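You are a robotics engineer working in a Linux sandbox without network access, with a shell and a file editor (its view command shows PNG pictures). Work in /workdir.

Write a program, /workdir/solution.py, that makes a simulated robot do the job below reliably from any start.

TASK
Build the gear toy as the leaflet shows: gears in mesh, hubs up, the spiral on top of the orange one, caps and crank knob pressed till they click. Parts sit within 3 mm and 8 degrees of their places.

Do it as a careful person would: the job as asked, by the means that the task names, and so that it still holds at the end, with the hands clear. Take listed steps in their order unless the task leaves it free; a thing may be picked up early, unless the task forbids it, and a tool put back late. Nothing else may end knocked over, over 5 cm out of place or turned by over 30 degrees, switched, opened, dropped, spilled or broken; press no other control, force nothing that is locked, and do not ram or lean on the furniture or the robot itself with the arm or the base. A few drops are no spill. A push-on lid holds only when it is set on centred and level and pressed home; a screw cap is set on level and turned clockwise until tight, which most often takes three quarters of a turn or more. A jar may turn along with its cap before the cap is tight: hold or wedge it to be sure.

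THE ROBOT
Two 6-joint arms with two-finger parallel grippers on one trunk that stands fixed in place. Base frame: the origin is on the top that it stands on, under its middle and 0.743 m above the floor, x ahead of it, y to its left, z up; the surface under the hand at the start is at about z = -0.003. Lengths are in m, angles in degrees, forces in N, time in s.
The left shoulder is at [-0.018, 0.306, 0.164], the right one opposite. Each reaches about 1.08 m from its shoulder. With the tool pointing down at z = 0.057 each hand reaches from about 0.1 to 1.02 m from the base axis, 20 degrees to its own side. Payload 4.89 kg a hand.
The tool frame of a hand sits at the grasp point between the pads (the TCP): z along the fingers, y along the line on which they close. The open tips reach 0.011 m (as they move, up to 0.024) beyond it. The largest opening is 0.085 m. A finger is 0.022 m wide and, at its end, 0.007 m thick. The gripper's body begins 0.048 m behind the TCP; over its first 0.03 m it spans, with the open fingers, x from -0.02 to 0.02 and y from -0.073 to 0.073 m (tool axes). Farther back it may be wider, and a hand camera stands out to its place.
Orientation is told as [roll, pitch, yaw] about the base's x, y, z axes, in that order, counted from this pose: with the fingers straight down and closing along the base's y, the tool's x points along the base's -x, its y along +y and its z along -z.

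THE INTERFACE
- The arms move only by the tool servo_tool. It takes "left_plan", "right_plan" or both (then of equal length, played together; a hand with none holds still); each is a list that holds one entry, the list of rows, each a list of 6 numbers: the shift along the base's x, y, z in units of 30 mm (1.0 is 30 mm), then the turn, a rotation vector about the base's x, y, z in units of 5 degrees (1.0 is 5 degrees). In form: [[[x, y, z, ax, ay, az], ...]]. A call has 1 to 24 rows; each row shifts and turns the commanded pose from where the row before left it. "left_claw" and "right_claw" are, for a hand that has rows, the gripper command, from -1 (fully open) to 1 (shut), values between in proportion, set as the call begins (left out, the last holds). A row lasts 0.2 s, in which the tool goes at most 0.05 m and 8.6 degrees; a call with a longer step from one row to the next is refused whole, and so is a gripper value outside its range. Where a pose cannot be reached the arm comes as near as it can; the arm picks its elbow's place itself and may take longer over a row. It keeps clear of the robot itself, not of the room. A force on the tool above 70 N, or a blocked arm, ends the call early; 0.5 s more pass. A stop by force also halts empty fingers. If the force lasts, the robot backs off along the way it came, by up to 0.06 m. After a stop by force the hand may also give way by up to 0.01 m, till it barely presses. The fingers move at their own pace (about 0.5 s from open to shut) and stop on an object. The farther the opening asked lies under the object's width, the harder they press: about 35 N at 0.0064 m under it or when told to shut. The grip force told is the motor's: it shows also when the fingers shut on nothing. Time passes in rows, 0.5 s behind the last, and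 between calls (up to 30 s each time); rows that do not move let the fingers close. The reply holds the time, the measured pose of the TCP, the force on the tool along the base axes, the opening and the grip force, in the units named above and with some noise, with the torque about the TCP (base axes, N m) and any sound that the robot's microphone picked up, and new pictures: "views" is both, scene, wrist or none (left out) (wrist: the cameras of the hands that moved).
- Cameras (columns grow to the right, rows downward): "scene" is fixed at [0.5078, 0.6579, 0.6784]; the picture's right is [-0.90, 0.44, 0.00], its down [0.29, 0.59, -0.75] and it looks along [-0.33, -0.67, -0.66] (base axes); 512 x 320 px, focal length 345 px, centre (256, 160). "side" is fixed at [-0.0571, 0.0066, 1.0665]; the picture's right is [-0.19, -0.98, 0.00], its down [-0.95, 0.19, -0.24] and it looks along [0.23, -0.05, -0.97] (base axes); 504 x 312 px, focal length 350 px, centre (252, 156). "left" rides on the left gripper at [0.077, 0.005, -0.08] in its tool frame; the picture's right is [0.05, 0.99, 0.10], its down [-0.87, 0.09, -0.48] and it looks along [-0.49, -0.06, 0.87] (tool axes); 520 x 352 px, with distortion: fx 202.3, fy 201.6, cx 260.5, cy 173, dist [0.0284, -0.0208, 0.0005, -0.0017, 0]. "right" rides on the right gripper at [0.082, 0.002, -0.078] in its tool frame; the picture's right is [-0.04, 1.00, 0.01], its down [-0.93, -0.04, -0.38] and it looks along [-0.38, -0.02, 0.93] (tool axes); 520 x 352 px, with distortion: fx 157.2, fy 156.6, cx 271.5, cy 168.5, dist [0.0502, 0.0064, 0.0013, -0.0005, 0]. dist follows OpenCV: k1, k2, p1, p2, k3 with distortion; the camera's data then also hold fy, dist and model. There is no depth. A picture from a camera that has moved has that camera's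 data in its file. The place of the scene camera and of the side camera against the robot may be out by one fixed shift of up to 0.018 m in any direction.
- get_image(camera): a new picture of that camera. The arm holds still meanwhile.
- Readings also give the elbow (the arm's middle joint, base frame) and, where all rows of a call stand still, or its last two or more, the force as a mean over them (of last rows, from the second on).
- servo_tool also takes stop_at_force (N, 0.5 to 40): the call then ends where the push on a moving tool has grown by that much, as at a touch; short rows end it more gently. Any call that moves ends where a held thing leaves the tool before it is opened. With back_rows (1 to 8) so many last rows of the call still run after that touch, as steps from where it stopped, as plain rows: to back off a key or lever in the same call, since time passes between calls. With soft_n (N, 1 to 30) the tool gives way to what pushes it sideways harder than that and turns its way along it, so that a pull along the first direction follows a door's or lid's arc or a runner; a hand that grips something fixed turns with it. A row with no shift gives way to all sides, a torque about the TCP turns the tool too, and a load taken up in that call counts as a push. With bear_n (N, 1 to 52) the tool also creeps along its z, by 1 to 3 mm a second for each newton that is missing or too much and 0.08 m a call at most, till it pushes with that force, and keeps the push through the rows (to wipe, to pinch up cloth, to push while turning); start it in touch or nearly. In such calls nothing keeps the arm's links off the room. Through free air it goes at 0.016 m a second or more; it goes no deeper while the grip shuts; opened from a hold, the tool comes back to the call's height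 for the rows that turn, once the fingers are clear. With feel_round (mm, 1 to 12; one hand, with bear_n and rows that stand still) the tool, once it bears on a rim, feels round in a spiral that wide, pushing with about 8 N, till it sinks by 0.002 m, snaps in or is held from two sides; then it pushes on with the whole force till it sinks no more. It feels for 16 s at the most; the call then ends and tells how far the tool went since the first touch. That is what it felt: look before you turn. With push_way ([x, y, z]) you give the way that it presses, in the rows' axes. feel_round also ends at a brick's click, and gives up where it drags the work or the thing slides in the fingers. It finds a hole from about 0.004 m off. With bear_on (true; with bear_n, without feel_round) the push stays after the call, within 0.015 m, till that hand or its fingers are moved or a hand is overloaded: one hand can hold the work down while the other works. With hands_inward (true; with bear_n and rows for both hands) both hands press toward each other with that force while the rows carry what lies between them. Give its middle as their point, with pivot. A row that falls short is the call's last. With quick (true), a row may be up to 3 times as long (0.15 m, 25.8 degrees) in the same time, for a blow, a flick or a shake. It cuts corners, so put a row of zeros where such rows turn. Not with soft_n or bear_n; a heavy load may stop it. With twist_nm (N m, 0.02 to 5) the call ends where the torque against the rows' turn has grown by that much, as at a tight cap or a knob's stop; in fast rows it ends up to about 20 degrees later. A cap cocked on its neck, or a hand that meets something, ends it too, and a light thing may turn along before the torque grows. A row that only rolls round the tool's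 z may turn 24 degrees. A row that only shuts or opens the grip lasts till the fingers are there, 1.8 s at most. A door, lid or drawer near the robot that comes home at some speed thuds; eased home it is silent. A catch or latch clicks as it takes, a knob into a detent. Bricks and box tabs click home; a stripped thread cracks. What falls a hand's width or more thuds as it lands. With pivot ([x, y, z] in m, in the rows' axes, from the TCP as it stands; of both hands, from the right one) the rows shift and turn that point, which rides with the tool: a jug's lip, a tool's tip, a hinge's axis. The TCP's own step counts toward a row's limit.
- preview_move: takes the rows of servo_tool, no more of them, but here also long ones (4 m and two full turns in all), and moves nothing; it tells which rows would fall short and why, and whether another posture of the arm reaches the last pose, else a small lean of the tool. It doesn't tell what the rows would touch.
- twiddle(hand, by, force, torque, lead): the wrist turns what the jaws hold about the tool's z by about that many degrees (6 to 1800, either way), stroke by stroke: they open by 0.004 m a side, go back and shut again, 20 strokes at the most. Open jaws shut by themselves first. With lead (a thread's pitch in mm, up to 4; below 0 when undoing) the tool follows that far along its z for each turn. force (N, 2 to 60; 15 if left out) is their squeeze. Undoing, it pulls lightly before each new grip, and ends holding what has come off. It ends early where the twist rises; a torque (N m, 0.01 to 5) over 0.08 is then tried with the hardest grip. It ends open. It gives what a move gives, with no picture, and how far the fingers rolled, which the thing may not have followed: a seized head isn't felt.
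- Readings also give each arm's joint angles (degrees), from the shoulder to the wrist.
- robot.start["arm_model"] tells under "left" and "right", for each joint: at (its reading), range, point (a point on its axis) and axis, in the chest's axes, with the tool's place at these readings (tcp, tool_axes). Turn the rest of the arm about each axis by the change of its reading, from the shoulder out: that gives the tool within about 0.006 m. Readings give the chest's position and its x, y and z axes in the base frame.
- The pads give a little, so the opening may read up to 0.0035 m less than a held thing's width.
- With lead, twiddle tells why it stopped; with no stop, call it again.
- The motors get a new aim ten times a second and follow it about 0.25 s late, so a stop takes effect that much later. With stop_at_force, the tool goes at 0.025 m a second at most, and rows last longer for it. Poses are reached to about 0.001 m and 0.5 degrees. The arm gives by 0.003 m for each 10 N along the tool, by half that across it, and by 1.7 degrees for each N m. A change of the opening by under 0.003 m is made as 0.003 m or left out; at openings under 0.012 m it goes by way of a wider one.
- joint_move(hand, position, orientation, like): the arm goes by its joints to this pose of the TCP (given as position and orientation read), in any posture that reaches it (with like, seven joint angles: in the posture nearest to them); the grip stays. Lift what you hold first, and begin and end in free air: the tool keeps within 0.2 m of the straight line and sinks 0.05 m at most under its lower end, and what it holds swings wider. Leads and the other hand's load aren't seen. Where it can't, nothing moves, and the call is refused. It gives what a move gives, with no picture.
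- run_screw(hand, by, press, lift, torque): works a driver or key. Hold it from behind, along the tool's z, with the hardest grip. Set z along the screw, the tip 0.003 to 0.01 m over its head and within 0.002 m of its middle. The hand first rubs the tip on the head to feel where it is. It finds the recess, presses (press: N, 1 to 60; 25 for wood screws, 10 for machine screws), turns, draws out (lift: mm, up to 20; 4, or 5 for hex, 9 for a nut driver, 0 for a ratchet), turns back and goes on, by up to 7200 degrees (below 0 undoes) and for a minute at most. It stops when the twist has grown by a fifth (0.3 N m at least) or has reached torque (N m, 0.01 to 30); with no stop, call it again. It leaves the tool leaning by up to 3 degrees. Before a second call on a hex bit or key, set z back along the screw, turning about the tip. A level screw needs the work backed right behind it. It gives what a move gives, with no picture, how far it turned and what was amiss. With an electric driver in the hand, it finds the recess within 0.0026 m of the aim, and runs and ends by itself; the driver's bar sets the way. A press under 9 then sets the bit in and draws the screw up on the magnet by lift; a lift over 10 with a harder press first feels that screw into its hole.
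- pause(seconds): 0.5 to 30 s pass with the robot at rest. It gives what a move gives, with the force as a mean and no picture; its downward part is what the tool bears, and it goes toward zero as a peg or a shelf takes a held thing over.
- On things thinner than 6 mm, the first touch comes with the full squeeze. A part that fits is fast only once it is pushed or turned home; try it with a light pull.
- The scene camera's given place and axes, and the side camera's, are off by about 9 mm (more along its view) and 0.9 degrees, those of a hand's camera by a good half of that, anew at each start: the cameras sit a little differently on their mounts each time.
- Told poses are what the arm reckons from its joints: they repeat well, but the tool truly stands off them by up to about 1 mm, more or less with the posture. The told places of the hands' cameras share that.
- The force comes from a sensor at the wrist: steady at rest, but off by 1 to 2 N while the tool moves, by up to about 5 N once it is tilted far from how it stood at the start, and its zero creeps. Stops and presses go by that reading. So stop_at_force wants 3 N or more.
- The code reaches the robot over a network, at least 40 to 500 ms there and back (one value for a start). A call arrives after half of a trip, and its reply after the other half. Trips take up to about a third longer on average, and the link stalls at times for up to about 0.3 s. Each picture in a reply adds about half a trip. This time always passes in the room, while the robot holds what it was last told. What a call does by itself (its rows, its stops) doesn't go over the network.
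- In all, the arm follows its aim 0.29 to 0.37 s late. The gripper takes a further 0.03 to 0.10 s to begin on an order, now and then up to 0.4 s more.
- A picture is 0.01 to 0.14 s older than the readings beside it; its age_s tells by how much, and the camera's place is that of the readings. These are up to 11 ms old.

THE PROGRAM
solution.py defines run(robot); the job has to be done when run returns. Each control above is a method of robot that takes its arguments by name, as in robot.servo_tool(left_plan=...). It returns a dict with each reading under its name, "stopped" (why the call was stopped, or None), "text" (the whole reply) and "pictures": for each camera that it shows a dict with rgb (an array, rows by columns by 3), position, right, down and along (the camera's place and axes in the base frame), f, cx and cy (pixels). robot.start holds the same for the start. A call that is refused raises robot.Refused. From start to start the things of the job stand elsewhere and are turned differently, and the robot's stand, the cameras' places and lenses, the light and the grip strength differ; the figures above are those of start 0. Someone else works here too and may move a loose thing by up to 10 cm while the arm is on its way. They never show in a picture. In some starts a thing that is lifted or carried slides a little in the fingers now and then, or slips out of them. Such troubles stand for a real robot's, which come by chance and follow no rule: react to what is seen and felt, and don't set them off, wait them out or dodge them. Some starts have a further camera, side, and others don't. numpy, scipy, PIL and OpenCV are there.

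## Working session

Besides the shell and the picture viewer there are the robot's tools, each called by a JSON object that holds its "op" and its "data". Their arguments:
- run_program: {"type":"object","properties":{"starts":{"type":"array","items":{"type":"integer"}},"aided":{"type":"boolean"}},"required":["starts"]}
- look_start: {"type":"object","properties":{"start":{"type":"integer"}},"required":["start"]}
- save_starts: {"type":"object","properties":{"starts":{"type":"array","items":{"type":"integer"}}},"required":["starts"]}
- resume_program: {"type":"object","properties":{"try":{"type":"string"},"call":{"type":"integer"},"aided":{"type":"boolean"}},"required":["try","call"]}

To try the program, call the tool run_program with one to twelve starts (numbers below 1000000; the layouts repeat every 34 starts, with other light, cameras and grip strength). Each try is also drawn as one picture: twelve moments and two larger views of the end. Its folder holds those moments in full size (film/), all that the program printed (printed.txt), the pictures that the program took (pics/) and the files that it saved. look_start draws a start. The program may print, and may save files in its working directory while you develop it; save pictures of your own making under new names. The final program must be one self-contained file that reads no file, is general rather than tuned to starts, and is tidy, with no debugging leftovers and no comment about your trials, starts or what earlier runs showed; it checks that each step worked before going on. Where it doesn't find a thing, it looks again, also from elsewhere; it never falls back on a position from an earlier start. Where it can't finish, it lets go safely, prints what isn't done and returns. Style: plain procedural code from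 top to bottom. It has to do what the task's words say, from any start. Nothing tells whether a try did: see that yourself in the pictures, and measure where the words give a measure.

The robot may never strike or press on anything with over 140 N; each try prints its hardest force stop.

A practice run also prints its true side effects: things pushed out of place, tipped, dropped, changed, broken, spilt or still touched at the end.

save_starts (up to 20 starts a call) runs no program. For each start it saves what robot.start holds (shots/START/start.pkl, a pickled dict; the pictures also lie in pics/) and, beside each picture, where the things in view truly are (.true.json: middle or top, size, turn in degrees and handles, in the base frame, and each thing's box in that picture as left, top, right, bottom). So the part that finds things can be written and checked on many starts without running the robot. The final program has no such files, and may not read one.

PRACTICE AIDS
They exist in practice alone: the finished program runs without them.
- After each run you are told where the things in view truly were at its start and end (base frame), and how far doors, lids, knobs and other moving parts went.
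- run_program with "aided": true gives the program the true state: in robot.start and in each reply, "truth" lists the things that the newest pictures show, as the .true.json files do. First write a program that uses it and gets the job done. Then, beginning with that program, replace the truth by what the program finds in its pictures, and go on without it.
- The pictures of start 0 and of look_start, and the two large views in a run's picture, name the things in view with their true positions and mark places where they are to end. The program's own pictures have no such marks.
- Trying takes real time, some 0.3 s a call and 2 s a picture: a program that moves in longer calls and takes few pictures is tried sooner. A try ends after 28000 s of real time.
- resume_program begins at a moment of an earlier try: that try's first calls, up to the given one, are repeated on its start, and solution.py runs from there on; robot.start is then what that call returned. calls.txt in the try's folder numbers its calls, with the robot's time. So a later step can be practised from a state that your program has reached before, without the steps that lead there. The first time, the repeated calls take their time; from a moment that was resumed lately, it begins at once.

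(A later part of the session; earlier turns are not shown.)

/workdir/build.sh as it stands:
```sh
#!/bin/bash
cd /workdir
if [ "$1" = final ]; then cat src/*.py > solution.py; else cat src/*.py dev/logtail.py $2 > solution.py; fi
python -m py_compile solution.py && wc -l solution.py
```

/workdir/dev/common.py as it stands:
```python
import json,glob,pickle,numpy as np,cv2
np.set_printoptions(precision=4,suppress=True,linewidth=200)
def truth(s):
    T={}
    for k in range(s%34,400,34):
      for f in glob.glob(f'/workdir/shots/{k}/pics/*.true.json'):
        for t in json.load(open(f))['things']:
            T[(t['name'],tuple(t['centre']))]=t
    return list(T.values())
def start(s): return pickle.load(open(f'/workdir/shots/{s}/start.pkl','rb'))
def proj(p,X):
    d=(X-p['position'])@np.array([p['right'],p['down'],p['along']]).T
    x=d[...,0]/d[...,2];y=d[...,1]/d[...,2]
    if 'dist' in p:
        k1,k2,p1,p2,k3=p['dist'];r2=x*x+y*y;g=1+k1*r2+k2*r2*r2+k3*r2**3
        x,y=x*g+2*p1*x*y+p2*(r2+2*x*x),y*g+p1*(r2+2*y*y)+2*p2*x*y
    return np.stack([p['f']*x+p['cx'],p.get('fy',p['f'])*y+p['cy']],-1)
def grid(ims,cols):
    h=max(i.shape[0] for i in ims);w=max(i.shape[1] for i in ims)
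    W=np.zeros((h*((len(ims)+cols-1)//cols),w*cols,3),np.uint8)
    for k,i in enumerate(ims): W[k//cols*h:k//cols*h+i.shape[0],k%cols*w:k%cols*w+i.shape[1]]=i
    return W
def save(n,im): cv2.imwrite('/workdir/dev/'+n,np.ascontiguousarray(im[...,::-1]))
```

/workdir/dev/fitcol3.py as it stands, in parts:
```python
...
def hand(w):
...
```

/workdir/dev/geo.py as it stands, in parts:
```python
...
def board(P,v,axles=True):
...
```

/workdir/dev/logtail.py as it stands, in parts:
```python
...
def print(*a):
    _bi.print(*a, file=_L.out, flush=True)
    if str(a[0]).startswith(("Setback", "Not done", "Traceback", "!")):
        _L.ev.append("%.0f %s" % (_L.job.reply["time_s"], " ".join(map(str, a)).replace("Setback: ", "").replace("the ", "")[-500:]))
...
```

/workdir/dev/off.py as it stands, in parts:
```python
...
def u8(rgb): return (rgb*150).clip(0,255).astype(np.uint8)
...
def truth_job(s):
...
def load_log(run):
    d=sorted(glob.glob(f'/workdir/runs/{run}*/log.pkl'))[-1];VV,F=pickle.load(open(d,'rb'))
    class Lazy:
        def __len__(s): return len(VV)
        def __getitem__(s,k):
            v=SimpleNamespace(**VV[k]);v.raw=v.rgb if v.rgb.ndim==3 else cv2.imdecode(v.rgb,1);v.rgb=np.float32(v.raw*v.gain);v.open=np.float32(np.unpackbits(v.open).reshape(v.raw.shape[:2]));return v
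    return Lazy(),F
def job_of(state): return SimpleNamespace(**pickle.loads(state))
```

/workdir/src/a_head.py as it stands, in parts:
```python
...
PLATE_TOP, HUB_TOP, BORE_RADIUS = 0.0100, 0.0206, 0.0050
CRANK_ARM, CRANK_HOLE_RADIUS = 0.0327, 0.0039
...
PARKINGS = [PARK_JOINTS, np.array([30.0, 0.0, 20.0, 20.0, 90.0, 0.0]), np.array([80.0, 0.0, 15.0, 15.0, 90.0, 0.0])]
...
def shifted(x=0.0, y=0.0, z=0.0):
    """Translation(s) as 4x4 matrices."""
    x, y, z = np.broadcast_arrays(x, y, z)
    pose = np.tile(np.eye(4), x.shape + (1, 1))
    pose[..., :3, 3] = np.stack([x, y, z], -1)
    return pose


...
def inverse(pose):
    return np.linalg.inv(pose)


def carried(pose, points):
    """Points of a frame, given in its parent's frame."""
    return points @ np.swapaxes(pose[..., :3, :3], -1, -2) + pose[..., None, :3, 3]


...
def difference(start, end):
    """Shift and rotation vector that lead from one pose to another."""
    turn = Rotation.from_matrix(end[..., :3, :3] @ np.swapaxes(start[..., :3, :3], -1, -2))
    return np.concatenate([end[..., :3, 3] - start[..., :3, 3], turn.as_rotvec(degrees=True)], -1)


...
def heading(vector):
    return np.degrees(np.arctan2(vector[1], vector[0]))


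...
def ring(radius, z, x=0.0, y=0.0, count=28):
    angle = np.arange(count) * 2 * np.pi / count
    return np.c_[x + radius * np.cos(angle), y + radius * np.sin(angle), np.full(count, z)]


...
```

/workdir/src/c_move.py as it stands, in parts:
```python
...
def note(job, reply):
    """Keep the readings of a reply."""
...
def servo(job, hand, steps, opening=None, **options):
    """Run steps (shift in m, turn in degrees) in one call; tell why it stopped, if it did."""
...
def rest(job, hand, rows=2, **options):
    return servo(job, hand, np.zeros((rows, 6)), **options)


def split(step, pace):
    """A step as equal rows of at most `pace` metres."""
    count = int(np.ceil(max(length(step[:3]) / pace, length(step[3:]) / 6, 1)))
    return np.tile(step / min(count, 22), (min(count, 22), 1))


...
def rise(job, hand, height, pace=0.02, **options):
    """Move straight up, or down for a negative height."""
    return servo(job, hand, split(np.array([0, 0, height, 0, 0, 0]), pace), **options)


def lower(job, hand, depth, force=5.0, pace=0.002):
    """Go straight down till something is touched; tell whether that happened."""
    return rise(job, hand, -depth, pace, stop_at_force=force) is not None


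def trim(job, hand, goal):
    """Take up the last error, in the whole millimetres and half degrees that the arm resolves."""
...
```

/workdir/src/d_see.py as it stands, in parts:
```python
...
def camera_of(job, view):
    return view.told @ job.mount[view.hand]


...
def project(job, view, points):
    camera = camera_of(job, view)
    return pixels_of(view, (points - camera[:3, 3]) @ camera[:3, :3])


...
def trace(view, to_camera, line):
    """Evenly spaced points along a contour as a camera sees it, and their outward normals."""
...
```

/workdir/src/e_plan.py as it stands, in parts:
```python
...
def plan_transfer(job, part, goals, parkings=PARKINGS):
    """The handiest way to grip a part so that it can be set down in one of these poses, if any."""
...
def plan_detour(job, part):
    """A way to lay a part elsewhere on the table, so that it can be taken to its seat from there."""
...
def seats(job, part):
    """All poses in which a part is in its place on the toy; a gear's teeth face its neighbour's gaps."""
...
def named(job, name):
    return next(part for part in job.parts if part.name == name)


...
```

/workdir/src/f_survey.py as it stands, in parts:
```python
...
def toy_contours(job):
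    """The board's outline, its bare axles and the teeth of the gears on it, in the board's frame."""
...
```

```bash
cd /workdir/dev; cat > t10.py <<'E'
from off import *
L=lambda T:int(round(np.degrees(np.arcsin(T[2,0]))))
for s in range(int(sys.argv[1]),int(sys.argv[2])):
    job=truth_job(s);t=time.time();o=[]
    for p in job.parts:
        G=seats(job,p)
        if p.pose is None: p.pose=G[0];continue
        pl=plan_transfer(job,p,G)
        if pl is None:
            try:
                d=plan_detour(job,p);o.append(f"DETOUR {d.hand[0]}{L(d.pick)} c{d.cost:.1f}");p.pose=d.goals[0];pl=plan_transfer(job,p,G)
            except Setback: o.append(f"{p.kind}{p.pose[:2,3].round(2)}:NONE");p.pose=G[0];continue
        r=[i for i,q in enumerate(PARKINGS) if q is pl.parking][0]
        if r or pl.cost>4.5 or p.kind=='knob': o.append(f"{p.kind}{p.pose[:2,3].round(2)}:{pl.hand[0]}{L(pl.pick)} p{r} c{pl.cost:.1f}")
        p.pose=G[0]
    print(s,round(time.time()-t),' | '.join(o),flush=True)
E
export OMP_NUM_THREADS=1; (python3 t10.py 0 17 > o1.txt 2>&1 &  python3 t10.py 17 34 > o2.txt 2>&1; wait); cat o1.txt o2.txt
```

```text
0 10 cap[0.07 0.04]:l-30 p0 c6.4 | knob[ 0.26 -0.21]:l45 p0 c6.2
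1 17 knob[0.35 0.14]:l40 p0 c6.4
2 25 DETOUR l0 c2.2 | knob[ 0.31 -0.2 ]:r60 p0 c5.2
3 12 knob[ 0.21 -0.31]:r50 p0 c5.5
4 15 knob[ 0.34 -0.28]:r50 p0 c5.6
5 29 DETOUR r20 c3.1 | knob[ 0.31 -0.19]:r65 p0 c5.3
6 14 orange[ 0.16 -0.37]:r40 p0 c5.0 | knob[ 0.41 -0.1 ]:r35 p0 c6.5
7 13 knob[0.43 0.12]:l35 p0 c7.5
8 19 DETOUR r45 c5.4 | knob[ 0.32 -0.19]:r60 p0 c5.2
9 13 knob[0.1  0.02]:r35 p0 c7.5
10 145 cap[0.16 0.39]:NONE | knob[ 0.17 -0.04]:l-35 p1 c6.5
11 14 knob[ 0.17 -0.29]:r55 p0 c5.5
12 13 knob[ 0.28 -0.34]:r60 p0 c5.2
13 13 knob[0.38 0.06]:l50 p0 c6.2
14 24 DETOUR r0 c1.8 | knob[ 0.31 -0.22]:r65 p0 c5.3
15 11 knob[ 0.23 -0.24]:r45 p0 c5.7
16 10 knob[ 0.34 -0.26]:l-10 p0 c6.4
17 24 DETOUR r-25 c4.3 | knob[0.32 0.21]:l65 p0 c5.3
18 29 DETOUR r0 c1.5 | knob[ 0.31 -0.22]:r65 p0 c5.2
19 18 knob[0.38 0.2 ]:l45 p0 c5.9
20 15 knob[ 0.18 -0.23]:r45 p0 c5.7
21 14 knob[0.35 0.21]:r55 p1 c6.2
22 14 knob[ 0.3  -0.21]:r45 p0 c6.2
23 25 DETOUR l0 c1.8 | knob[0.32 0.19]:l65 p0 c5.3
24 13 knob[ 0.39 -0.17]:r35 p0 c6.5
25 23 orange[0.16 0.37]:l50 p0 c6.3 | DETOUR r50 c7.4 | knob[0.31 0.22]:l65 p0 c5.2
26 24 DETOUR l0 c1.7 | knob[0.31 0.23]:l65 p0 c5.2
27 24 DETOUR l0 c1.7 | knob[0.31 0.19]:l65 p0 c5.3
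28 11 knob[ 0.24 -0.3 ]:r50 p0 c5.4
29 14 knob[ 0.07 -0.11]:r60 p0 c5.2
30 12 knob[ 0.4  -0.28]:l-35 p0 c6.1
31 23 DETOUR l0 c1.9 | knob[0.32 0.21]:l65 p0 c5.3
32 12 knob[0.13 0.04]:r55 p0 c5.6
33 14 knob[ 0.09 -0.08]:l40 p2 c6.3
```

{"op": "run_program", "data": {"starts": [0,2,16,21,25,33], "aided": true}}

```text
start 0: the program ran to its end; ended at 1107 s after 647 calls; force stops 0; side effects: none; picture: runs/014_start0/film.png
truly, at the start (base frame, m): gear board middle [0.213, 0.048, 0.026], turned -96.0 degrees; red gear middle [0.189, 0.287, 0.007], turned -56.0 degrees; yellow gear middle [0.022, -0.138, 0.007], turned -103.0 degrees; blue gear middle [0.213, -0.361, 0.007], turned 82.0 degrees; orange gear middle [0.359, 0.247, 0.007], turned 102.0 degrees; green gear middle [0.36, 0.322, 0.007], turned 7.0 degrees; spiral disc middle [0.085, -0.257, 0.002], turned 125.0 degrees; axle cap middle [0.346, 0.115, 0.005], turned 132.0 degrees; axle cap middle [0.304, -0.042, 0.005], turned 36.0 degrees; axle cap middle [0.071, 0.156, 0.005], turned 8.0 degrees; axle cap middle [0.071, 0.038, 0.005], turned 25.0 degrees; axle cap middle [0.382, -0.269, 0.005], turned 118.0 degrees; crank knob middle [0.26, -0.225, 0.005], turned -103.0 degrees; gear toy leaflet middle [0.509, 0.031, 0.135], turned -95.0 degrees
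truly, at the end (base frame, m): gear board middle [0.212, 0.039, 0.026], turned -96.0 degrees; red gear middle [0.216, 0.125, 0.027], turned -103.0 degrees; yellow gear middle [0.245, 0.057, 0.027], turned -44.0 degrees; blue gear middle [0.192, 0.021, 0.027], turned 164.0 degrees; orange gear middle [0.225, -0.029, 0.027], turned 103.0 degrees; green gear middle [0.186, -0.06, 0.027], turned -135.0 degrees; spiral disc middle [0.225, -0.028, 0.042], turned 89.0 degrees; axle cap middle [0.216, 0.125, 0.046], turned 124.0 degrees; axle cap middle [0.246, 0.057, 0.046], turned 5.0 degrees; axle cap middle [0.186, -0.059, 0.046], turned 11.0 degrees; axle cap middle [0.225, -0.028, 0.055], turned 114.0 degrees; axle cap middle [0.192, 0.021, 0.046], turned 173.0 degrees; crank knob middle [0.199, 0.078, 0.034], turned 138.0 degrees
414 ! off cap [ 1. -2. -1.] 0 0; 487 cap of orange has shifted in fingers; 578 ! off cap [ 1. -2. -1.] 0 1; 583 ! off cap [ 1. -2. -1.] 0 1; 644 ! off knob [-2. -6.  1.] 90 90; 644 there is no room to set knob down; 704 no free path; 837 knob did not click home; 886 knob was not found; 943 knob was not found; 995 knob was not found; 1043 knob was not found; 1099 knob was not found; 1107 Not done: knob END 1107s cpu 95 views 174

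start 2: the program ran to its end; ended at 850 s after 447 calls; force stops 0; side effects: none; picture: runs/014_start2/film.png
truly, at the start (base frame, m): gear board middle [0.335, 0.027, 0.023], turned -91.0 degrees; red gear middle [0.183, 0.329, 0.004], turned 79.0 degrees; yellow gear middle [0.254, -0.198, 0.004], turned -65.0 degrees; blue gear middle [0.405, -0.22, 0.004], turned -158.0 degrees; orange gear middle [0.322, 0.405, 0.004], turned 147.0 degrees; green gear middle [0.348, 0.251, 0.004], turned 106.0 degrees; spiral disc middle [0.135, -0.257, -0.002], turned 137.0 degrees; axle cap middle [0.146, 0.152, 0.001], turned -129.0 degrees; axle cap middle [0.455, 0.26, 0.001], turned -81.0 degrees; axle cap middle [0.224, -0.02, 0.001], turned 27.0 degrees; axle cap middle [0.447, 0.162, 0.001], turned -74.0 degrees; axle cap middle [0.107, -0.072, 0.001], turned -91.0 degrees; crank knob middle [0.331, -0.41, 0.002], turned -16.0 degrees; gear toy leaflet middle [0.606, 0.116, 0.119], turned -89.0 degrees
truly, at the end (base frame, m): gear board middle [0.335, 0.028, 0.023], turned -91.0 degrees; red gear middle [0.33, 0.115, 0.023], turned -92.0 degrees; yellow gear middle [0.367, 0.05, 0.023], turned -165.0 degrees; blue gear middle [0.317, 0.009, 0.023], turned -113.0 degrees; orange gear middle [0.354, -0.037, 0.023], turned 95.0 degrees; green gear middle [0.318, -0.072, 0.023], turned -5.0 degrees; spiral disc middle [0.354, -0.037, 0.038], turned 86.0 degrees; axle cap middle [0.318, -0.071, 0.042], turned -134.0 degrees; axle cap middle [0.367, 0.05, 0.042], turned -111.0 degrees; axle cap middle [0.316, 0.009, 0.042], turned 71.0 degrees; axle cap middle [0.331, 0.115, 0.042], turned -98.0 degrees; axle cap middle [0.354, -0.037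, 0.051], turned -123.0 degrees; crank knob middle [0.329, 0.083, 0.037], turned 40.0 degrees
140 fingers met something on way to red; 614 ! off cap [ 1.  1. -2.] 0 0; detour; 736 ! slip 4s after grip in ['install', 'pick', 'rise'] [ 350. -201.   97.]; 736 knob slipped out of fingers END 850s cpu 71 views 115

start 16: the program ran to its end; ended at 876 s after 404 calls; force stops 0; side effects: none; picture: runs/014_start16/film.png
truly, at the start (base frame, m): gear board middle [0.258, 0.065, 0.019], turned 1.0 degrees; red gear middle [0.515, -0.215, 0.001], turned -165.0 degrees; yellow gear middle [0.299, -0.181, 0.001], turned -35.0 degrees; blue gear middle [0.178, 0.361, 0.001], turned -157.0 degrees; orange gear middle [0.485, 0.476, 0.001], turned 43.0 degrees; green gear middle [0.372, 0.236, 0.001], turned 69.0 degrees; spiral disc middle [0.18, -0.313, -0.005], turned -29.0 degrees; axle cap middle [0.374, 0.456, -0.002], turned -96.0 degrees; axle cap middle [0.166, 0.215, -0.002], turned 27.0 degrees; axle cap middle [0.22, -0.117, -0.002], turned -71.0 degrees; axle cap middle [0.43, 0.346, -0.002], turned -98.0 degrees; axle cap middle [0.444, 0.096, -0.002], turned -42.0 degrees; crank knob middle [0.335, -0.268, -0.001], turned -94.0 degrees; gear toy leaflet middle [0.598, 0.084, 0.126], turned -88.0 degrees
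truly, at the end (base frame, m): gear board middle [0.264, 0.065, 0.019], turned 2.0 degrees; red gear middle [0.182, 0.056, 0.019], turned -4.0 degrees; yellow gear middle [0.242, 0.094, 0.019], turned -28.0 degrees; blue gear middle [0.284, 0.048, 0.019], turned -159.0 degrees; orange gear middle [0.326, 0.086, 0.019], turned 13.0 degrees; green gear middle [0.361, 0.054, 0.019], turned 52.0 degrees; spiral disc middle [0.326, 0.086, 0.034], turned 1.0 degrees; axle cap middle [0.283, 0.048, 0.037], turned -162.0 degrees; axle cap middle [0.326, 0.086, 0.046], turned 36.0 degrees; axle cap middle [0.36, 0.054, 0.037], turned -44.0 degrees; axle cap middle [0.182, 0.056, 0.037], turned -160.0 degrees; axle cap middle [0.242, 0.094, 0.037], turned -69.0 degrees; crank knob middle [0.211, 0.055, 0.033], turned -38.0 degrees
726 toy is not where it was END 875s cpu 46 views 102

start 21: the program ran to its end; ended at 726 s after 449 calls; force stops 0; side effects: none; picture: runs/014_start21/film.png
truly, at the start (base frame, m): gear board middle [0.317, 0.015, 0.023], turned -84.0 degrees; red gear middle [0.178, 0.281, 0.005], turned 50.0 degrees; yellow gear middle [0.152, -0.243, 0.005], turned -97.0 degrees; blue gear middle [0.309, 0.315, 0.005], turned 177.0 degrees; orange gear middle [0.357, -0.19, 0.005], turned 163.0 degrees; green gear middle [0.266, 0.411, 0.005], turned -75.0 degrees; spiral disc middle [0.203, -0.368, -0.001], turned 88.0 degrees; axle cap middle [0.205, 0.087, 0.002], turned -18.0 degrees; axle cap middle [0.131, 0.003, 0.002], turned -76.0 degrees; axle cap middle [0.432, 0.071, 0.002], turned -60.0 degrees; axle cap middle [0.521, -0.243, 0.002], turned -27.0 degrees; axle cap middle [0.46, -0.057, 0.002], turned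 -109.0 degrees; crank knob middle [0.34, 0.208, 0.003], turned -177.0 degrees; gear toy leaflet middle [0.577, 0.047, 0.123], turned -83.0 degrees
truly, at the end (base frame, m): gear board middle [0.319, 0.023, 0.023], turned -83.0 degrees; red gear middle [0.303, 0.105, 0.024], turned 7.0 degrees; yellow gear middle [0.346, 0.047, 0.024], turned -10.0 degrees; blue gear middle [0.304, 0.002, 0.024], turned 116.0 degrees; orange gear middle [0.346, -0.037, 0.024], turned 112.0 degrees; green gear middle [0.316, -0.075, 0.024], turned -93.0 degrees; spiral disc middle [0.376, -0.031, 0.029], turned 152.0 degrees; axle cap middle [0.205, 0.087, 0.002], turned -18.0 degrees; axle cap middle [0.131, 0.003, 0.002], turned -76.0 degrees; axle cap middle [0.432, 0.071, 0.002], turned -60.0 degrees; axle cap middle [0.521, -0.243, 0.002], turned -27.0 degrees; axle cap middle [0.46, -0.057, 0.002], turned -109.0 degrees; crank knob middle [0.34, 0.208, 0.003], turned -177.0 degrees
328 ! off disc [ 3. -1.  0.] 0 0; 333 ! off disc [1. 3. 0.] 0 0; 337 ! off disc [ 0.  2. -0.] 0 0; 364 disc does not sit in its place; 409 disc was not found; 461 disc was not found; 514 disc was not found; 565 disc was not found; 617 disc was not found; 667 disc was not found; 718 disc was not found; 726 Not done: disc, cap of red, cap of yellow, cap of blue, cap of orange, cap of green, knob END 726s cpu 71 views 128

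start 25: the program ran to its end; ended at 1305 s after 566 calls; force stops 0; side effects: none; picture: runs/014_start25/film.png
truly, at the start (base frame, m): gear board middle [0.274, -0.023, 0.021], turned -89.0 degrees; red gear middle [0.114, 0.172, 0.002], turned -125.0 degrees; yellow gear middle [0.196, -0.253, 0.002], turned -26.0 degrees; blue gear middle [0.383, -0.283, 0.002], turned -3.0 degrees; orange gear middle [0.163, 0.369, 0.002], turned 12.0 degrees; green gear middle [0.297, 0.269, 0.002], turned -34.0 degrees; spiral disc middle [0.409, 0.29, -0.004], turned 14.0 degrees; axle cap middle [0.435, -0.36, -0.001], turned 75.0 degrees; axle cap middle [0.099, -0.07, -0.001], turned 7.0 degrees; axle cap middle [0.255, -0.246, -0.001], turned 86.0 degrees; axle cap middle [0.389, 0.1, -0.001], turned -138.0 degrees; axle cap middle [0.432, -0.078, -0.001], turned 170.0 degrees; crank knob middle [0.467, -0.275, 0.0], turned 55.0 degrees; gear toy leaflet middle [0.585, -0.043, 0.134], turned -87.0 degrees
truly, at the end (base frame, m): gear board middle [0.274, -0.023, 0.021], turned -89.0 degrees; red gear middle [0.266, 0.065, 0.022], turned -89.0 degrees; yellow gear middle [0.305, 0.0, 0.022], turned 56.0 degrees; blue gear middle [0.256, -0.042, 0.022], turned 43.0 degrees; orange gear middle [0.295, -0.088, 0.022], turned 15.0 degrees; green gear middle [0.261, -0.124, 0.022], turned -68.0 degrees; spiral disc middle [0.295, -0.088, 0.037], turned -87.0 degrees; axle cap middle [0.266, 0.064, 0.041], turned 137.0 degrees; axle cap middle [0.26, -0.124, 0.041], turned 32.0 degrees; axle cap middle [0.256, -0.043, 0.041], turned 122.0 degrees; axle cap middle [0.295, -0.088, 0.05], turned -161.0 degrees; axle cap middle [0.305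, 0.0, 0.041], turned -156.0 degrees; crank knob middle [0.467, -0.275, 0.0], turned 55.0 degrees
455 ! off cap [ 2. -0. -4.] 1 0; 461 ! off cap [ 1.  1. -4.] 0 1; 466 ! off cap [-0.  2. -4.] 0 1; 501 ! off cap [ 1.  2. -4.] 1 1; 506 ! off cap [ 1.  2. -5.] 0 1; 537 ! off cap [ 0.  0. -3.] 5 0; 542 ! off cap [ 0.  1. -4.] 0 5; 547 ! off cap [-0.  0. -3.] 0 5; 632 ! off cap [ 0.  1. -3.] 4 0; 637 ! off cap [-0.  0. -3.] 0 4; 642 ! off cap [ 0. -0. -2.] 0 4; 655 knob cannot be gripped where it lies; 745 knob cannot be gripped where it lies; 832 knob cannot be gripped where it lies; 919 knob cannot be gripped where it lies; 1007 knob cannot be gripped where it lies; 1094 knob cannot be gripped where it lies; 1182 knob cannot be gripped where it lies; 1271 knob cannot be gripped where it lies; 1305 Not done: knob END 1305s cpu 643 views 153

start 33: the program ran to its end; ended at 1352 s after 729 calls; force stops 0; side effects: none; picture: runs/014_start33/film.png
truly, at the start (base frame, m): gear board middle [0.329, -0.037, 0.019], turned -87.0 degrees; red gear middle [0.413, -0.341, 0.001], turned -31.0 degrees; yellow gear middle [0.241, -0.31, 0.001], turned 100.0 degrees; blue gear middle [0.241, 0.243, 0.001], turned 129.0 degrees; orange gear middle [0.464, -0.074, 0.001], turned -104.0 degrees; green gear middle [0.431, 0.392, 0.001], turned -113.0 degrees; spiral disc middle [0.231, -0.416, -0.005], turned 163.0 degrees; axle cap middle [0.03, 0.126, -0.002], turned 161.0 degrees; axle cap middle [0.317, 0.343, -0.002], turned 177.0 degrees; axle cap middle [0.355, -0.211, -0.002], turned -137.0 degrees; axle cap middle [0.426, 0.314, -0.002], turned 127.0 degrees; axle cap middle [0.382, 0.165, -0.002], turned -41.0 degrees; crank knob middle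 [0.083, -0.09, -0.001], turned -121.0 degrees; gear toy leaflet middle [0.602, 0.0, 0.133], turned -83.0 degrees
truly, at the end (base frame, m): gear board middle [0.335, -0.018, 0.019], turned -88.0 degrees; red gear middle [0.327, 0.064, 0.02], turned -95.0 degrees; yellow gear middle [0.364, 0.004, 0.02], turned 101.0 degrees; blue gear middle [0.319, -0.037, 0.02], turned 108.0 degrees; orange gear middle [0.357, -0.079, 0.02], turned -160.0 degrees; green gear middle [0.325, -0.113, 0.02], turned 114.0 degrees; spiral disc middle [0.357, -0.079, 0.034], turned 89.0 degrees; axle cap middle [0.325, -0.113, 0.037], turned -170.0 degrees; axle cap middle [0.357, -0.079, 0.046], turned 145.0 degrees; axle cap middle [0.364, 0.004, 0.037], turned 167.0 degrees; axle cap middle [0.327, 0.064, 0.037], turned 86.0 degrees; axle cap middle [0.319, -0.037, 0.037], turned -74.0 degrees; crank knob middle [0.324, -0.276, -0.001], turned 150.0 degrees
679 knob does not go onto its seat; 769 toy is not where it was; 859 toy is not where it was; 949 toy is not where it was; 1041 toy is not where it was; 1130 ! off knob [-1. -0. -2.] 84 90; 1136 ! off knob [ 1.  0. -2.] 0 6; 1141 ! off knob [ 0.  1. -1.] 0 5; 1141 toy is not where it was; 1236 toy is not where it was; 1332 toy is not where it was; 1352 Not done: knob END 1352s cpu 96 views 189
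```

```bash
cd /workdir; cat > dev/tr.sh <<'E'
#!/bin/bash
# tr.sh RUN t0 t1
awk -v a=$2 -v b=$3 '{ if (match($0, /^ +(\.|[a-z_]+) [0-9]+s/)) { s=substr($0,RSTART,RLENGTH); n=split(s,p," "); t=p[n]+0 } if (t>=a && t<=b) print }' /workdir/runs/$1/trace.txt | sed "s/'stop_at_force'/saf/; s/, 'push_way': \[0, 0, -1\]//; s/; the commanded pose is now the measured one//; s/ (left hand)\| (right hand)//; s/the [a-z]* tool went since the first touch/went/; s/stopped in //; s/np.float64//g; s/  */ /g" | cut -c1-${W:-230}
E
chmod +x dev/tr.sh; dev/tr.sh 014_start21 305 365; echo; dev/tr.sh 014_start33 610 700;
```

```text
 . 323s l {saf: 5.0} [ 208.1 -368.9 20.8] F [0.0, -0.2, 0.1] w 0.058 
 . 325s l [ 208.1 -368.9 21. ] F [-0.1, -0.2, -0.1] w 0.0472 
 fit#90 measure_in_hand v54 [-0.7 -0.4 0. 0. -0. 0.74] q0.49 [0.42 0.53 0.49]
 fit#91 measure_in_hand v54 [-12.4 0.12 -9.08 0.67 5.92 3.84] q0.49 [0.4 0.5 0.53]
! off disc [ 3. -1. 0.] 0 0
 measure_in_hand 328s (cpu 0.1) err [ 2.6 -0.9 0.3] tilt 0 true 0
 carry_over 332s (cpu 0.1) (-82, -10)
 fit#92 measure_in_hand v55 [ 0.43 0.8 0. -0. 0. 0.23] q0.47 [0.39 0.54 0.43]
 fit#93 measure_in_hand v55 [ 1.53 -12.86 -10.65 -7.58 -1.33 -1.47] q0.54 [0.53 0.54 0.54]
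! off disc [1. 3. 0.] 0 0
 measure_in_hand 333s (cpu 0.1) err [1.1 2.9 0.2] tilt 0 true 0
 fit#94 measure_toy v55 [ 1.07 0.38 -0.03 0. 0. -0.05] q0.74 [0.93 0.68 0.87 0.56 0.87 0.66]
 fit#95 measure_toy v55 [ 0.06 -0.08 0.01 0. 0. 0.07] q0.83 [0.93 0.81 0.86 0.8 0.86 0.68]
 . 336s l {saf: 6} [342.5 -44. 80.7] F [-0.3, -0.4, 0.5] w 0.0472 
 fit#96 measure_in_hand v56 [-0.11 -0.39 0. 0. 0. -0.33] q0.49 [0.45 0.55 0.44]
 fit#97 measure_in_hand v56 [ 0.94 -13.85 -10.58 -7.34 -0.7 1.88] q0.53 [0.54 0.53 0.52]
! off disc [ 0. 2. -0.] 0 0
 measure_in_hand 337s (cpu 0.1) err [ 0.4 2.3 -0. ] tilt 0 true 0
 fit#98 measure_toy v56 [-0.16 -0.31 0.03 0. 0. 0.07] q0.83 [0.92 0.8 0.85 0.83 0.75 0.68]
 fit#99 measure_toy v56 [-0. -0. 0.01 0. 0. 0.01] q0.83 [0.92 0.8 0.86 0.83 0.75 0.68]
 . 341s l {saf: 5} [342.2 -44.1 76.4] F [-0.9, -0.4, 1.0] w 0.0472 row 5: touch
 . 343s l {saf: 8} [343.2 -44.4 70.9] F [-0.3, -0.7, 1.0] w 0.0472 row 7: touch
 . 359s l {'bear_n': 10, 'feel_round': 4} [349. -48.1 60. ] F [-0.6, -0.1, 1.3] w 0.0456 went: [0.0061, -0.0041, -0.0107] / row 4: it sank and bears again, or is held from two sides
 feel_home 359s (cpu 0.0) [ 6.3 -4.23 0.59 0.26 -0.36 0.13]
 fit#100 check_seated v57 [-0.06 -0.15 0.4 0. 0. 0.55] q0.23 [0.32 0.19 0.21]
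Setback: the disc does not sit in its place
 fit#101 measure_toy v67 [ 1.22 4.69 -0.58 0. 0. 0.88] q0.44 [0.54 0.36 0.42 0.4 0.4 0.4 ]
 fit#102 measure_toy v67 [-0.34 3.02 0.08 0. 0. -0.08] q0.66 [0.79 0.59 0.49 0.61 0.58 0.65]

 carry_over 614s (cpu 0.1) (34, -50)
 fit#172 measure_in_hand v86 [ 0.2 0.5 0. 0. 0. -0. ] q0.81 [0.78 0.84]
 fit#173 measure_in_hand v86 [ 1.36 1.09 -0.17 1.54 -1.23 -0.51] q0.91 [0.98 0.84]
 measure_in_hand 616s (cpu 0.1) err [ 0.6 0.6 -0.1] tilt 0 true 0
 fit#174 measure_toy v86 [0.77 0.87 0.12 0. 0. 0.12] q0.82 [0.54 0.82 0.81 0.91 0.64 0.85]
 fit#175 measure_toy v86 [-0.06 -0. 0.03 0. 0. 0.01] q0.83 [0.53 0.83 0.83 0.91 0.72 0.88]
 . 619s l {saf: 6} [303.9 3.4 59.1] F [-0.5, 1.1, 0.6] w 0.0156 
 fit#176 measure_in_hand v87 [ 0.3 -0.12 0. 0. 0. -0.01] q0.68 [0.49 0.89]
 fit#177 measure_in_hand v87 [-6.92 -5.02 -1.63 -2.57 2.41 0.64] q0.64 [0.69 0.58]
 measure_in_hand 620s (cpu 0.1) err [ 0.8 -0.1 -0.4] tilt 0 true 0
 fit#178 measure_toy v87 [ 0.22 -0.07 -0.34 0. 0. 0.05] q0.74 [0.37 0.74 0.63 0.87 0.46 0.59]
 fit#179 measure_toy v87 [ 0.12 0.03 -0.04 0. 0. 0.07] q0.78 [0.37 0.79 0.72 0.88 0.5 0.76]
 . 622s l {saf: 5} [303.7 3.6 53.8] F [-0.2, 1.1, 1.5] w 0.0156 row 5: touch
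 . 624s l {saf: 8} [303.8 3.4 53.5] F [-0.4, 1.3, 2.0] w 0.0156 row 4: touch
 . 641s l {'bear_n': 10, 'feel_round': 4} [304.2 2.7 52.7] F [-2.2, 4.0, 9.6] w 0.0156 went: [0.0004, -0.0003, -0.0007]
 . 642s l {saf: 10} [304.3 2.3 52.1] F [-0.4, 1.6, 0.9] w 0.0159 row 5: touch
 . 660s l {'bear_n': 12, 'feel_round': 4} [304.9 2.1 51.2] F [-0.9, 3.5, 8.4] w 0.0156 went: [0.0004, -0.0001, -0.0002]
 . 661s l {saf: 10} [304.9 1.5 51.1] F [-0.2, 1.9, 2.4] w 0.0159 row 4: touch
 . 679s l {'bear_n': 12, 'feel_round': 4} [304.7 1.5 50.9] F [-1.8, 4.4, 10.0] w 0.0156 went: [0.0002, 0.0001, -0.0001]
Setback: the knob does not go onto its seat
 . 686s l [338.3 193.2 80.2] F [0.0, 0.0, -0.1] w 0.0156 heard: thud
 carry_over 686s (cpu 0.2) (-30, 40)
 . 691s l {saf: 4} [337.7 193.3 19.1] F [0.4, -0.5, 0.3] w 0.0156 
 fit#180 measure_toy v97 [ 5.13 -1.01 0.2 0. 0. -1.41] q0.43 [0.52 0.38 0.4 0.37 0.11 0.39]
 fit#181 measure_toy v97 [ 0.46 -0.28 0.08 0. 0. -0.41] q0.46 [0.58 0.39 0.43 0.39 0.92 0.41]
```

```bash
cd /workdir/dev; cat > t12.py <<'E'
from off import *
V,F=load_log(sys.argv[1]);ims=[]
for k in map(int,sys.argv[2:]):
    v=V[k];job=job_of([f for f in F if f['views'][-1]==k][-1]['state']);red=named(job,'red')
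    im=cv2.resize(u8(v.rgb*1.4),None,fx=4,fy=4,interpolation=cv2.INTER_CUBIC)
    def dots(P,c):
        for q in project(job,v,P): cv2.circle(im,tuple((q*4+1.5).round().astype(int)),0,c)
    S=np.diag([job.scale]*3+[1])
    for l in toy_contours(job): dots(carried(job.board@S,trace(v,inverse(camera_of(job,v))@job.board@S,l)[0]),(0,255,255))
    H=carried(red.pose@S,ring(CRANK_HOLE_RADIUS,PLATE_TOP,CRANK_ARM));dots(H,(0,255,0))
    c=(project(job,v,H).mean(0)*4).astype(int);ims.append(cv2.getRectSubPix(im,(760,560),(float(c[0]),float(c[1]+60))))
    print(k,job.scale,'hole',H.mean(0),heading(red.pose[:,0]),[(t['name'][:6],t['centre'],t['yaw'],t['tilt']) for t in v.truth or [] if t['name'][:3] in('red','cra')])
save('a.png',grid(ims,2))
E
python3 t12.py 014_start33 86 87; ./tr.sh 014_start33 755 770;  ./tr.sh 014_start16 700 727; ./tr.sh 014_start16 835 880
```

```text
86 0.9401571609017907 hole [0.3208 0.015  0.019 ] -86.3397384615688 [('red ge', [0.318, 0.046, 0.02], -86.0, 0), ('crank ', [0.32, 0.014, 0.087], -147.0, 0)]
87 0.9401571609017907 hole [0.3209 0.0149 0.0187] -86.28452464504565 [('red ge', [0.318, 0.046, 0.02], -86.0, 0), ('crank ', [0.32, 0.015, 0.043], -146.0, 0)]
 . 758s l {saf: 5.0} [341.2 193. 17.3] F [-0.1, -0.9, 0.1] w 0.0267 
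 . 760s l [341.2 193. 17.3] F [-0.1, -0.8, 0.1] w 0.0156 
 fit#186 measure_in_hand v100 [-0.12 0.54 0. 0. 0. -0.02] q0.75 [0.81 0.66]
 fit#187 measure_in_hand v100 [-0.17 0.44 -2.12 -2.31 -2.98 -0.5 ] q0.86 [0.88 0.82]
 measure_in_hand 763s (cpu 0.1) err [ 0.3 0.4 -0.6] tilt 90 true 90
 carry_over 768s (cpu 0.1) (52, -45)
 fit#188 measure_in_hand v101 [-0.01 -0.3 0. 0. -0. -0.03] q0.83 [0.81 0.87]
 fit#189 measure_in_hand v101 [-0.98 -1.43 -0.42 -2.13 1.65 0.02] q0.73 [0.91 0.47]
 measure_in_hand 769s (cpu 0.1) err [-0.3 0.4 -0.3] tilt 0 true 0
 fit#190 measure_toy v101 [ 0.16 -0.03 0.12 0. 0. -0.16] q0.35 [0.61 0.36 0.36 0.28 0.26 0.27]
Setback: the toy is not where it was
 . 712s l {saf: 5.0} [ 333.5 -277. 18.4] F [0.7, 1.0, 0.8] w 0.0256 
 . 714s l [ 333.4 -277. 18.4] F [0.2, 1.1, 0.9] w 0.0159 
 fit#170 measure_in_hand v85 [-0.24 -0. 0. -0. 0. 0.18] q0.55 [0.98 0. ]
 fit#171 measure_in_hand v85 [-0.34 -0.02 0.05 0.06 -0.12 0.65] q0.59 [0.99 0. ]
 measure_in_hand 718s (cpu 0.1) err [-0.6 -0.8 0.4] tilt 90 true 90
 carry_over 725s (cpu 0.2) (-68, 80)
 fit#172 measure_in_hand v86 [-0.21 -0.16 0. 0. -0. -0.02] q0.55 [0.93 0. ]
 fit#173 measure_in_hand v86 [-0.22 0.03 -0.11 0.33 0.26 -0.02] q0.49 [0.88 0. ]
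 measure_in_hand 726s (cpu 0.1) err [ 0.8 -0.6 0.6] tilt 0 true 0
 fit#174 measure_toy v86 [ 0.32 0.14 0.36 0. 0. -0.06] q0.21 [0.9 0.8 0. 0. 0. 0.26]
Setback: the toy is not where it was
 . 838s r {saf: 5} [225.5 45.8 58.1] F [-0.4, 2.4, 1.3] w 0.0159 row 6: touch
 . 840s r {saf: 8} [225.7 45.9 57.6] F [-0.3, 2.6, 1.7] w 0.0159 row 4: touch
 . 858s r {'bear_n': 10, 'feel_round': 4} [225.7 45.3 54.1] F [-0.7, 4.8, 10.2] w 0.0159 went: [-0.0001, -0.0007, -0.0031]
 feel_home 858s (cpu 0.0) [ 0.02 -0.68 1.62 0.58 0.44 -0.62]
 . 860s r {'bear_n': 15} [226.2 45.1 53.1] F [-1.5, 5.3, 14.7] w 0.0159 heard: snap
The gear toy is built.
```

View /workdir/dev/a.png

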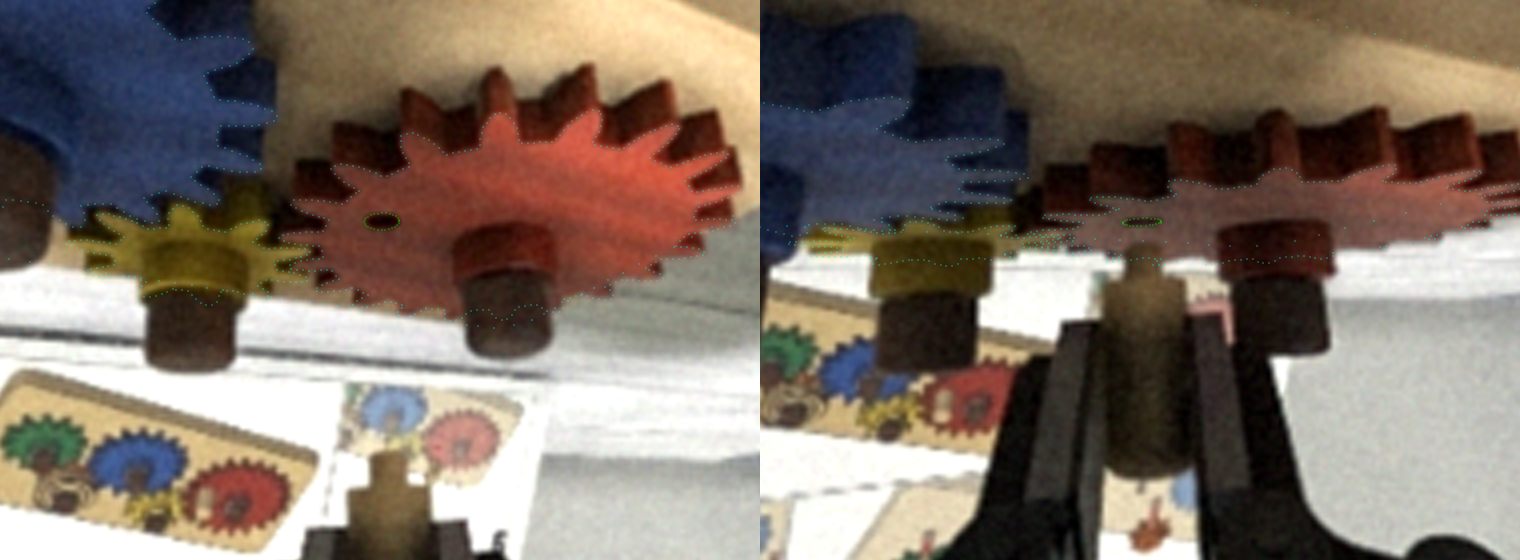

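```bash
cd /workdir; grep -n " 6[12][0-9]\." runs/014_start33/calls.txt | tr '\n' ' '; cat > dev/x_knob.py <<'E'

def run(robot):
    job = SimpleNamespace(robot=robot, pose={}, width={}, held=None, clicked=False)
    note(job, robot.start)
    h = "left"
    P0 = job.pose[h]; F0 = np.array(job.reply[h + "_ft_force"]); T0 = np.array(job.reply[h + "_ft_torque"])
    def show(tag):
        _bi.print(tag, job.reply["time_s"], difference(P0, job.pose[h]) * _MM, job.reply[h + "_ft_force"] - F0, job.reply[h + "_ft_torque"] - T0, job.clicked, job.reply["stopped"] or "")
    lower(job, h, 0.012, 5)
    for f in (10, 15, 20, 25, 30, 40):
        for k in range(2):
            if not job.clicked:
                rest(job, h, 8, bear_n=f, push_way=[0, 0, -1]); show(f)
E
./build.sh dev dev/x_knob.py
```

```text
336:336 614.5 s servo_tool 337:337 615.8 s servo_tool 338:338 618.7 s servo_tool 339:339 620.0 s servo_tool 340:340 622.1 s servo_tool 341:341 623.5 s servo_tool 1636 solution.py
```

{"op": "resume_program", "data": {"try": "014_start33", "call": 339}}

```text
start 33: the program ran to its end; ended at 651 s after 13 calls; force stops 0; side effects: gear red is still touched; gear knob is still touched; picture: runs/015_start33/film.png
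truly, at the start (base frame, m): gear board middle [0.329, -0.037, 0.019], turned -87.0 degrees; red gear middle [0.413, -0.341, 0.001], turned -31.0 degrees; yellow gear middle [0.241, -0.31, 0.001], turned 100.0 degrees; blue gear middle [0.241, 0.243, 0.001], turned 129.0 degrees; orange gear middle [0.464, -0.074, 0.001], turned -104.0 degrees; green gear middle [0.431, 0.392, 0.001], turned -113.0 degrees; spiral disc middle [0.231, -0.416, -0.005], turned 163.0 degrees; axle cap middle [0.03, 0.126, -0.002], turned 161.0 degrees; axle cap middle [0.317, 0.343, -0.002], turned 177.0 degrees; axle cap middle [0.355, -0.211, -0.002], turned -137.0 degrees; axle cap middle [0.426, 0.314, -0.002], turned 127.0 degrees; axle cap middle [0.382, 0.165, -0.002], turned -41.0 degrees; crank knob middle [0.083, -0.09, -0.001], turned -121.0 degrees; gear toy leaflet middle [0.602, 0.0, 0.133], turned -83.0 degrees
truly, at the end (base frame, m): gear board middle [0.33, -0.037, 0.019], turned -86.0 degrees; red gear middle [0.319, 0.044, 0.02], turned -87.0 degrees; yellow gear middle [0.358, -0.014, 0.02], turned 94.0 degrees; blue gear middle [0.314, -0.056, 0.02], turned 113.0 degrees; orange gear middle [0.354, -0.097, 0.02], turned -163.0 degrees; green gear middle [0.322, -0.133, 0.02], turned 115.0 degrees; spiral disc middle [0.353, -0.097, 0.034], turned 90.0 degrees; axle cap middle [0.322, -0.133, 0.037], turned -168.0 degrees; axle cap middle [0.353, -0.097, 0.046], turned 147.0 degrees; axle cap middle [0.358, -0.014, 0.037], turned 169.0 degrees; axle cap middle [0.319, 0.045, 0.037], turned 87.0 degrees; axle cap middle [0.314, -0.056, 0.037], turned -72.0 degrees; crank knob middle [0.32, 0.013, 0.035], turned -145.0 degrees; gear toy leaflet middle [0.602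, 0.0, 0.133], turned -83.0 degrees
10 624.2 [ 0.   -0.4  -6.2   0.34 -0.38  0.08] [-1.4  2.7 11.3] [0.19 0.02 0.12] False 
10 626.6 [ 0.1  -0.4  -6.1   0.28 -0.29  0.08] [-0.9  1.5  6.5] [0.11 0.01 0.06] False 
15 629.0 [ 0.   -0.6  -6.5   0.45 -0.54  0.08] [-2.2  3.2 14.4] [ 0.19 -0.03  0.07] False 
15 631.4 [ 0.1  -0.7  -6.5   0.4  -0.58  0.  ] [-1.8  3.  14.1] [ 0.18 -0.05  0.06] False 
20 633.8 [ 0.   -0.6  -7.3   0.4  -0.81  0.05] [-2.7  1.7 19.9] [ 0.29 -0.16  0.1 ] False 
20 636.3 [ 0.1  -0.6  -7.3   0.35 -0.73  0.05] [-2.2  1.5 17.2] [ 0.21 -0.16  0.02] False 
25 638.7 [ 0.1  -1.   -8.5   0.57 -0.94  0.02] [-2.9  2.9 23.5] [ 0.32 -0.2   0.09] False 
25 641.1 [ 0.   -1.1  -8.6   0.57 -0.94  0.12] [-2.8  2.9 23.4] [ 0.38 -0.28  0.09] False 
30 643.5 [-0.1  -1.3  -9.8   0.68 -1.11  0.02] [-3.1  3.4 27.8] [ 0.41 -0.21  0.13] False 
30 646.0 [  0.    -1.7  -11.     0.68  -1.11   0.02] [-4.   3.1 28.5] [ 0.36 -0.24  0.1 ] False 
40 648.4 [ -0.5   -1.6  -16.6    0.91  -1.32   0.2 ] [-4.5  6.5 38.7] [ 0.64 -0.34  0.17] False 
40 650.8 [ -0.4   -1.7  -16.6    0.85  -1.35   0.12] [-4.3  6.1 39. ] [ 0.58 -0.29  0.16] False
```

```bash
cd /workdir; dev/tr.sh 014_start2 805 850 | grep -v fit#; echo; dev/tr.sh 014_start0 630 840 | grep -v "measure_toy\|find_parts"; cat > dev/x_knob.py <<'E'

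def run(robot):
    job = SimpleNamespace(robot=robot, pose={}, width={}, held=None, clicked=False)
    note(job, robot.start)
    h = "left"
    P0 = job.pose[h]; F0 = np.array(job.reply[h + "_ft_force"]); T0 = np.array(job.reply[h + "_ft_torque"])
    def show(tag):
        _bi.print(tag, (difference(P0, job.pose[h]) * _MM)[:3], job.reply[h + "_ft_force"] - F0, int(job.clicked))
    for x, y in ((0, 0), (1, 0), (1, 1), (0, 1), (-1, 1), (-1, 0), (-1, -1), (0, -1), (1, -1), (2, 0), (0, 2), (-2, 0), (0, -2), (3, 3)):
        trim(job, h, shifted(x * 1e-3, y * 1e-3, -0.002) @ P0); a = (difference(P0, job.pose[h]) * _MM)[:2]
        servo(job, h, [[0, 0, -0.001, 0, 0, 0]] * 7 + [[0] * 6] * 2); show(a)
        if job.clicked: break
        rise(job, h, 0.009, 0.002)
E
./build.sh dev dev/x_knob.py
```

```text
 . 809s l {saf: 5.0} [ 367.4 -200.8 22.3] F [-0.8, -0.3, 0.4] w 0.0275 
 . 811s l [ 367.4 -200.7 22.2] F [-0.9, -0.5, 0.5] w 0.0165 
 measure_in_hand 814s (cpu 0.0) err [-0.4 -0.2 0.3] tilt 90 true 90
 carry_over 821s (cpu 0.9) (-151, 55)
 measure_in_hand 822s (cpu 0.1) err [-0.2 -0.2 0.5] tilt 0 true 0
 . 825s l {saf: 6} [312.9 73. 61.6] F [0.1, 1.1, -0.5] w 0.0165 
 measure_in_hand 827s (cpu 0.1) err [ 0.4 -0.5 1.3] tilt 0 true 0
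 . 831s l {saf: 5} [312.9 73. 56.1] F [0.6, 1.1, -1.4] w 0.0165 row 6: touch
 . 832s l {saf: 8} [313.1 72.9 54.6] F [0.6, 1.2, -1.0] w 0.0165 row 4: touch
 . 836s l {'bear_n': 10, 'feel_round': 4} [311.8 73.1 52.2] F [0.8, 0.9, -0.2] w 0.0165 went: [-0.0011, 0.0003, -0.0019] / heard: snap / row 4: it sank and bears again, or is held from two sides
 feel_home 836s (cpu 0.0) [-1.29 0.27 1.73 0.01 -0.34 -0.09]
The gear toy is built.

 . 639s l {saf: 5.0} [ 259. -228.5 25.7] F [0.2, -1.1, -0.4] w 0.0259 
 . 641s l [ 258.9 -228.6 26.1] F [-0.1, -1.2, 1.3] w 0.0168 
 fit#177 measure_in_hand v98 [-0.42 -0.67 0. -0. 0. 0.21] q0.79 [0.79 0. ]
 fit#178 measure_in_hand v98 [ 0.15 1.37 -0.81 -3.88 0.82 0.07] q0.69 [0.69 0. ]
! off knob [-2. -6. 1.] 90 90
 measure_in_hand 644s (cpu 0.1) err [-2.1 -6. 0.8] tilt 90 true 90
Setback: there is no room to set the knob down
 carry_over 651s (cpu 0.3) (-50, -41)
 . 656s l {saf: 4} [ 326.1 -250.4 26.4] F [-1.2, -0.3, 2.0] w 0.0168 
 plan_transfer 704s (cpu 0.8) ('knob', ('right', (-228, 65), 5.5, -5.0, [211.6, 103.9, 28.4, -96.8, 0.0]))
Setback: no free path
 plan_transfer 761s (cpu 0.9) ('knob', ('right', (-229, 50), 5.6, -5.0, [211.5, 103.8, 27.8, -96.8, 0.0]))
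 fit#185 measure_again v119 [0.01 0.06 0. 0. 0. 0.16] q0.97 [0.98 0.91]
 fit#186 measure_again v120 [-0.69 0.17 -0. 0. 0. -0.25] q0.96 [0.97 0.88]
 . 778s r {saf: 5.0} [ 316. -233.6 24.1] F [1.8, -0.3, 0.5] w 0.028 
 . 780s r [ 316. -233.6 24.1] F [2.0, -0.5, 0.5] w 0.0164 
 fit#187 measure_in_hand v121 [ 1.22 -0.41 0. 0. -0. -0.2 ] q0.72 [0.81 0.56]
 fit#188 measure_in_hand v121 [ 1.59 -0.99 -3.29 0.73 2.43 1.18] q0.90 [0.91 0.87]
 measure_in_hand 783s (cpu 0.0) err [ 0.3 -0.1 -1.9] tilt 88 true 89
 carry_over 787s (cpu 0.1) (62, -38)
 fit#189 measure_in_hand v122 [ 0.27 0.58 0. 0. -0. -0.01] q0.67 [0.57 0.87]
 fit#190 measure_in_hand v122 [-0.75 -1.42 1.24 1.08 -0.23 -0.43] q0.92 [0.96 0.86]
 measure_in_hand 789s (cpu 0.1) err [0.5 0.8 1.1] tilt 1 true 2
 . 792s r {saf: 6} [203.4 88.3 75.3] F [-1.6, 0.0, -2.5] w 0.0164 
 fit#193 measure_in_hand v123 [-0.19 0.16 0. 0. 0. -0.01] q0.74 [0.67 0.88]
 fit#194 measure_in_hand v123 [-1.91 -3.76 0.73 -1.97 0.78 0.31] q0.64 [0.81 0.33]
 measure_in_hand 793s (cpu 0.0) err [0.4 1.2 0.6] tilt 1 true 2
 . 797s r {saf: 5} [203.7 87.8 70.7] F [-1.3, -0.2, -1.5] w 0.0164 row 6: touch
 . 799s r {saf: 8} [203.6 87.7 70.5] F [-1.4, -0.5, -2.1] w 0.0164 row 4: touch
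 . 816s r {'bear_n': 10, 'feel_round': 4} [207.1 89.1 65.2] F [-2.8, 3.1, 5.4] w 0.0164 went: [0.0035, 0.0012, -0.0054]
 feel_home 816s (cpu 0.0) [ 3.01 1.56 1.78 0.34 -0.22 -1.3 ]
 . 818s r {'bear_n': 15} [207.7 90. 63.6] F [-2.5, 6.7, 14.4] w 0.0164 
 . 820s r {'bear_n': 25} [208. 89.3 59.7] F [-0.8, 2.4, 24.5] w 0.0164 
 . 828s r [212. 103.2 114.5] F [0.1, 0.5, -0.3] w 0.0 
 . 835s r {saf: 4} [212.1 103.6 81.1] F [-0.2, 0.6, -0.1] w 0.0 
Setback: the knob did not click home
 fit#200 find_toy v134 [-1.89 -0.58 0. 0. 0. -0.32] q0.73 [0.73]
1636 solution.py
```

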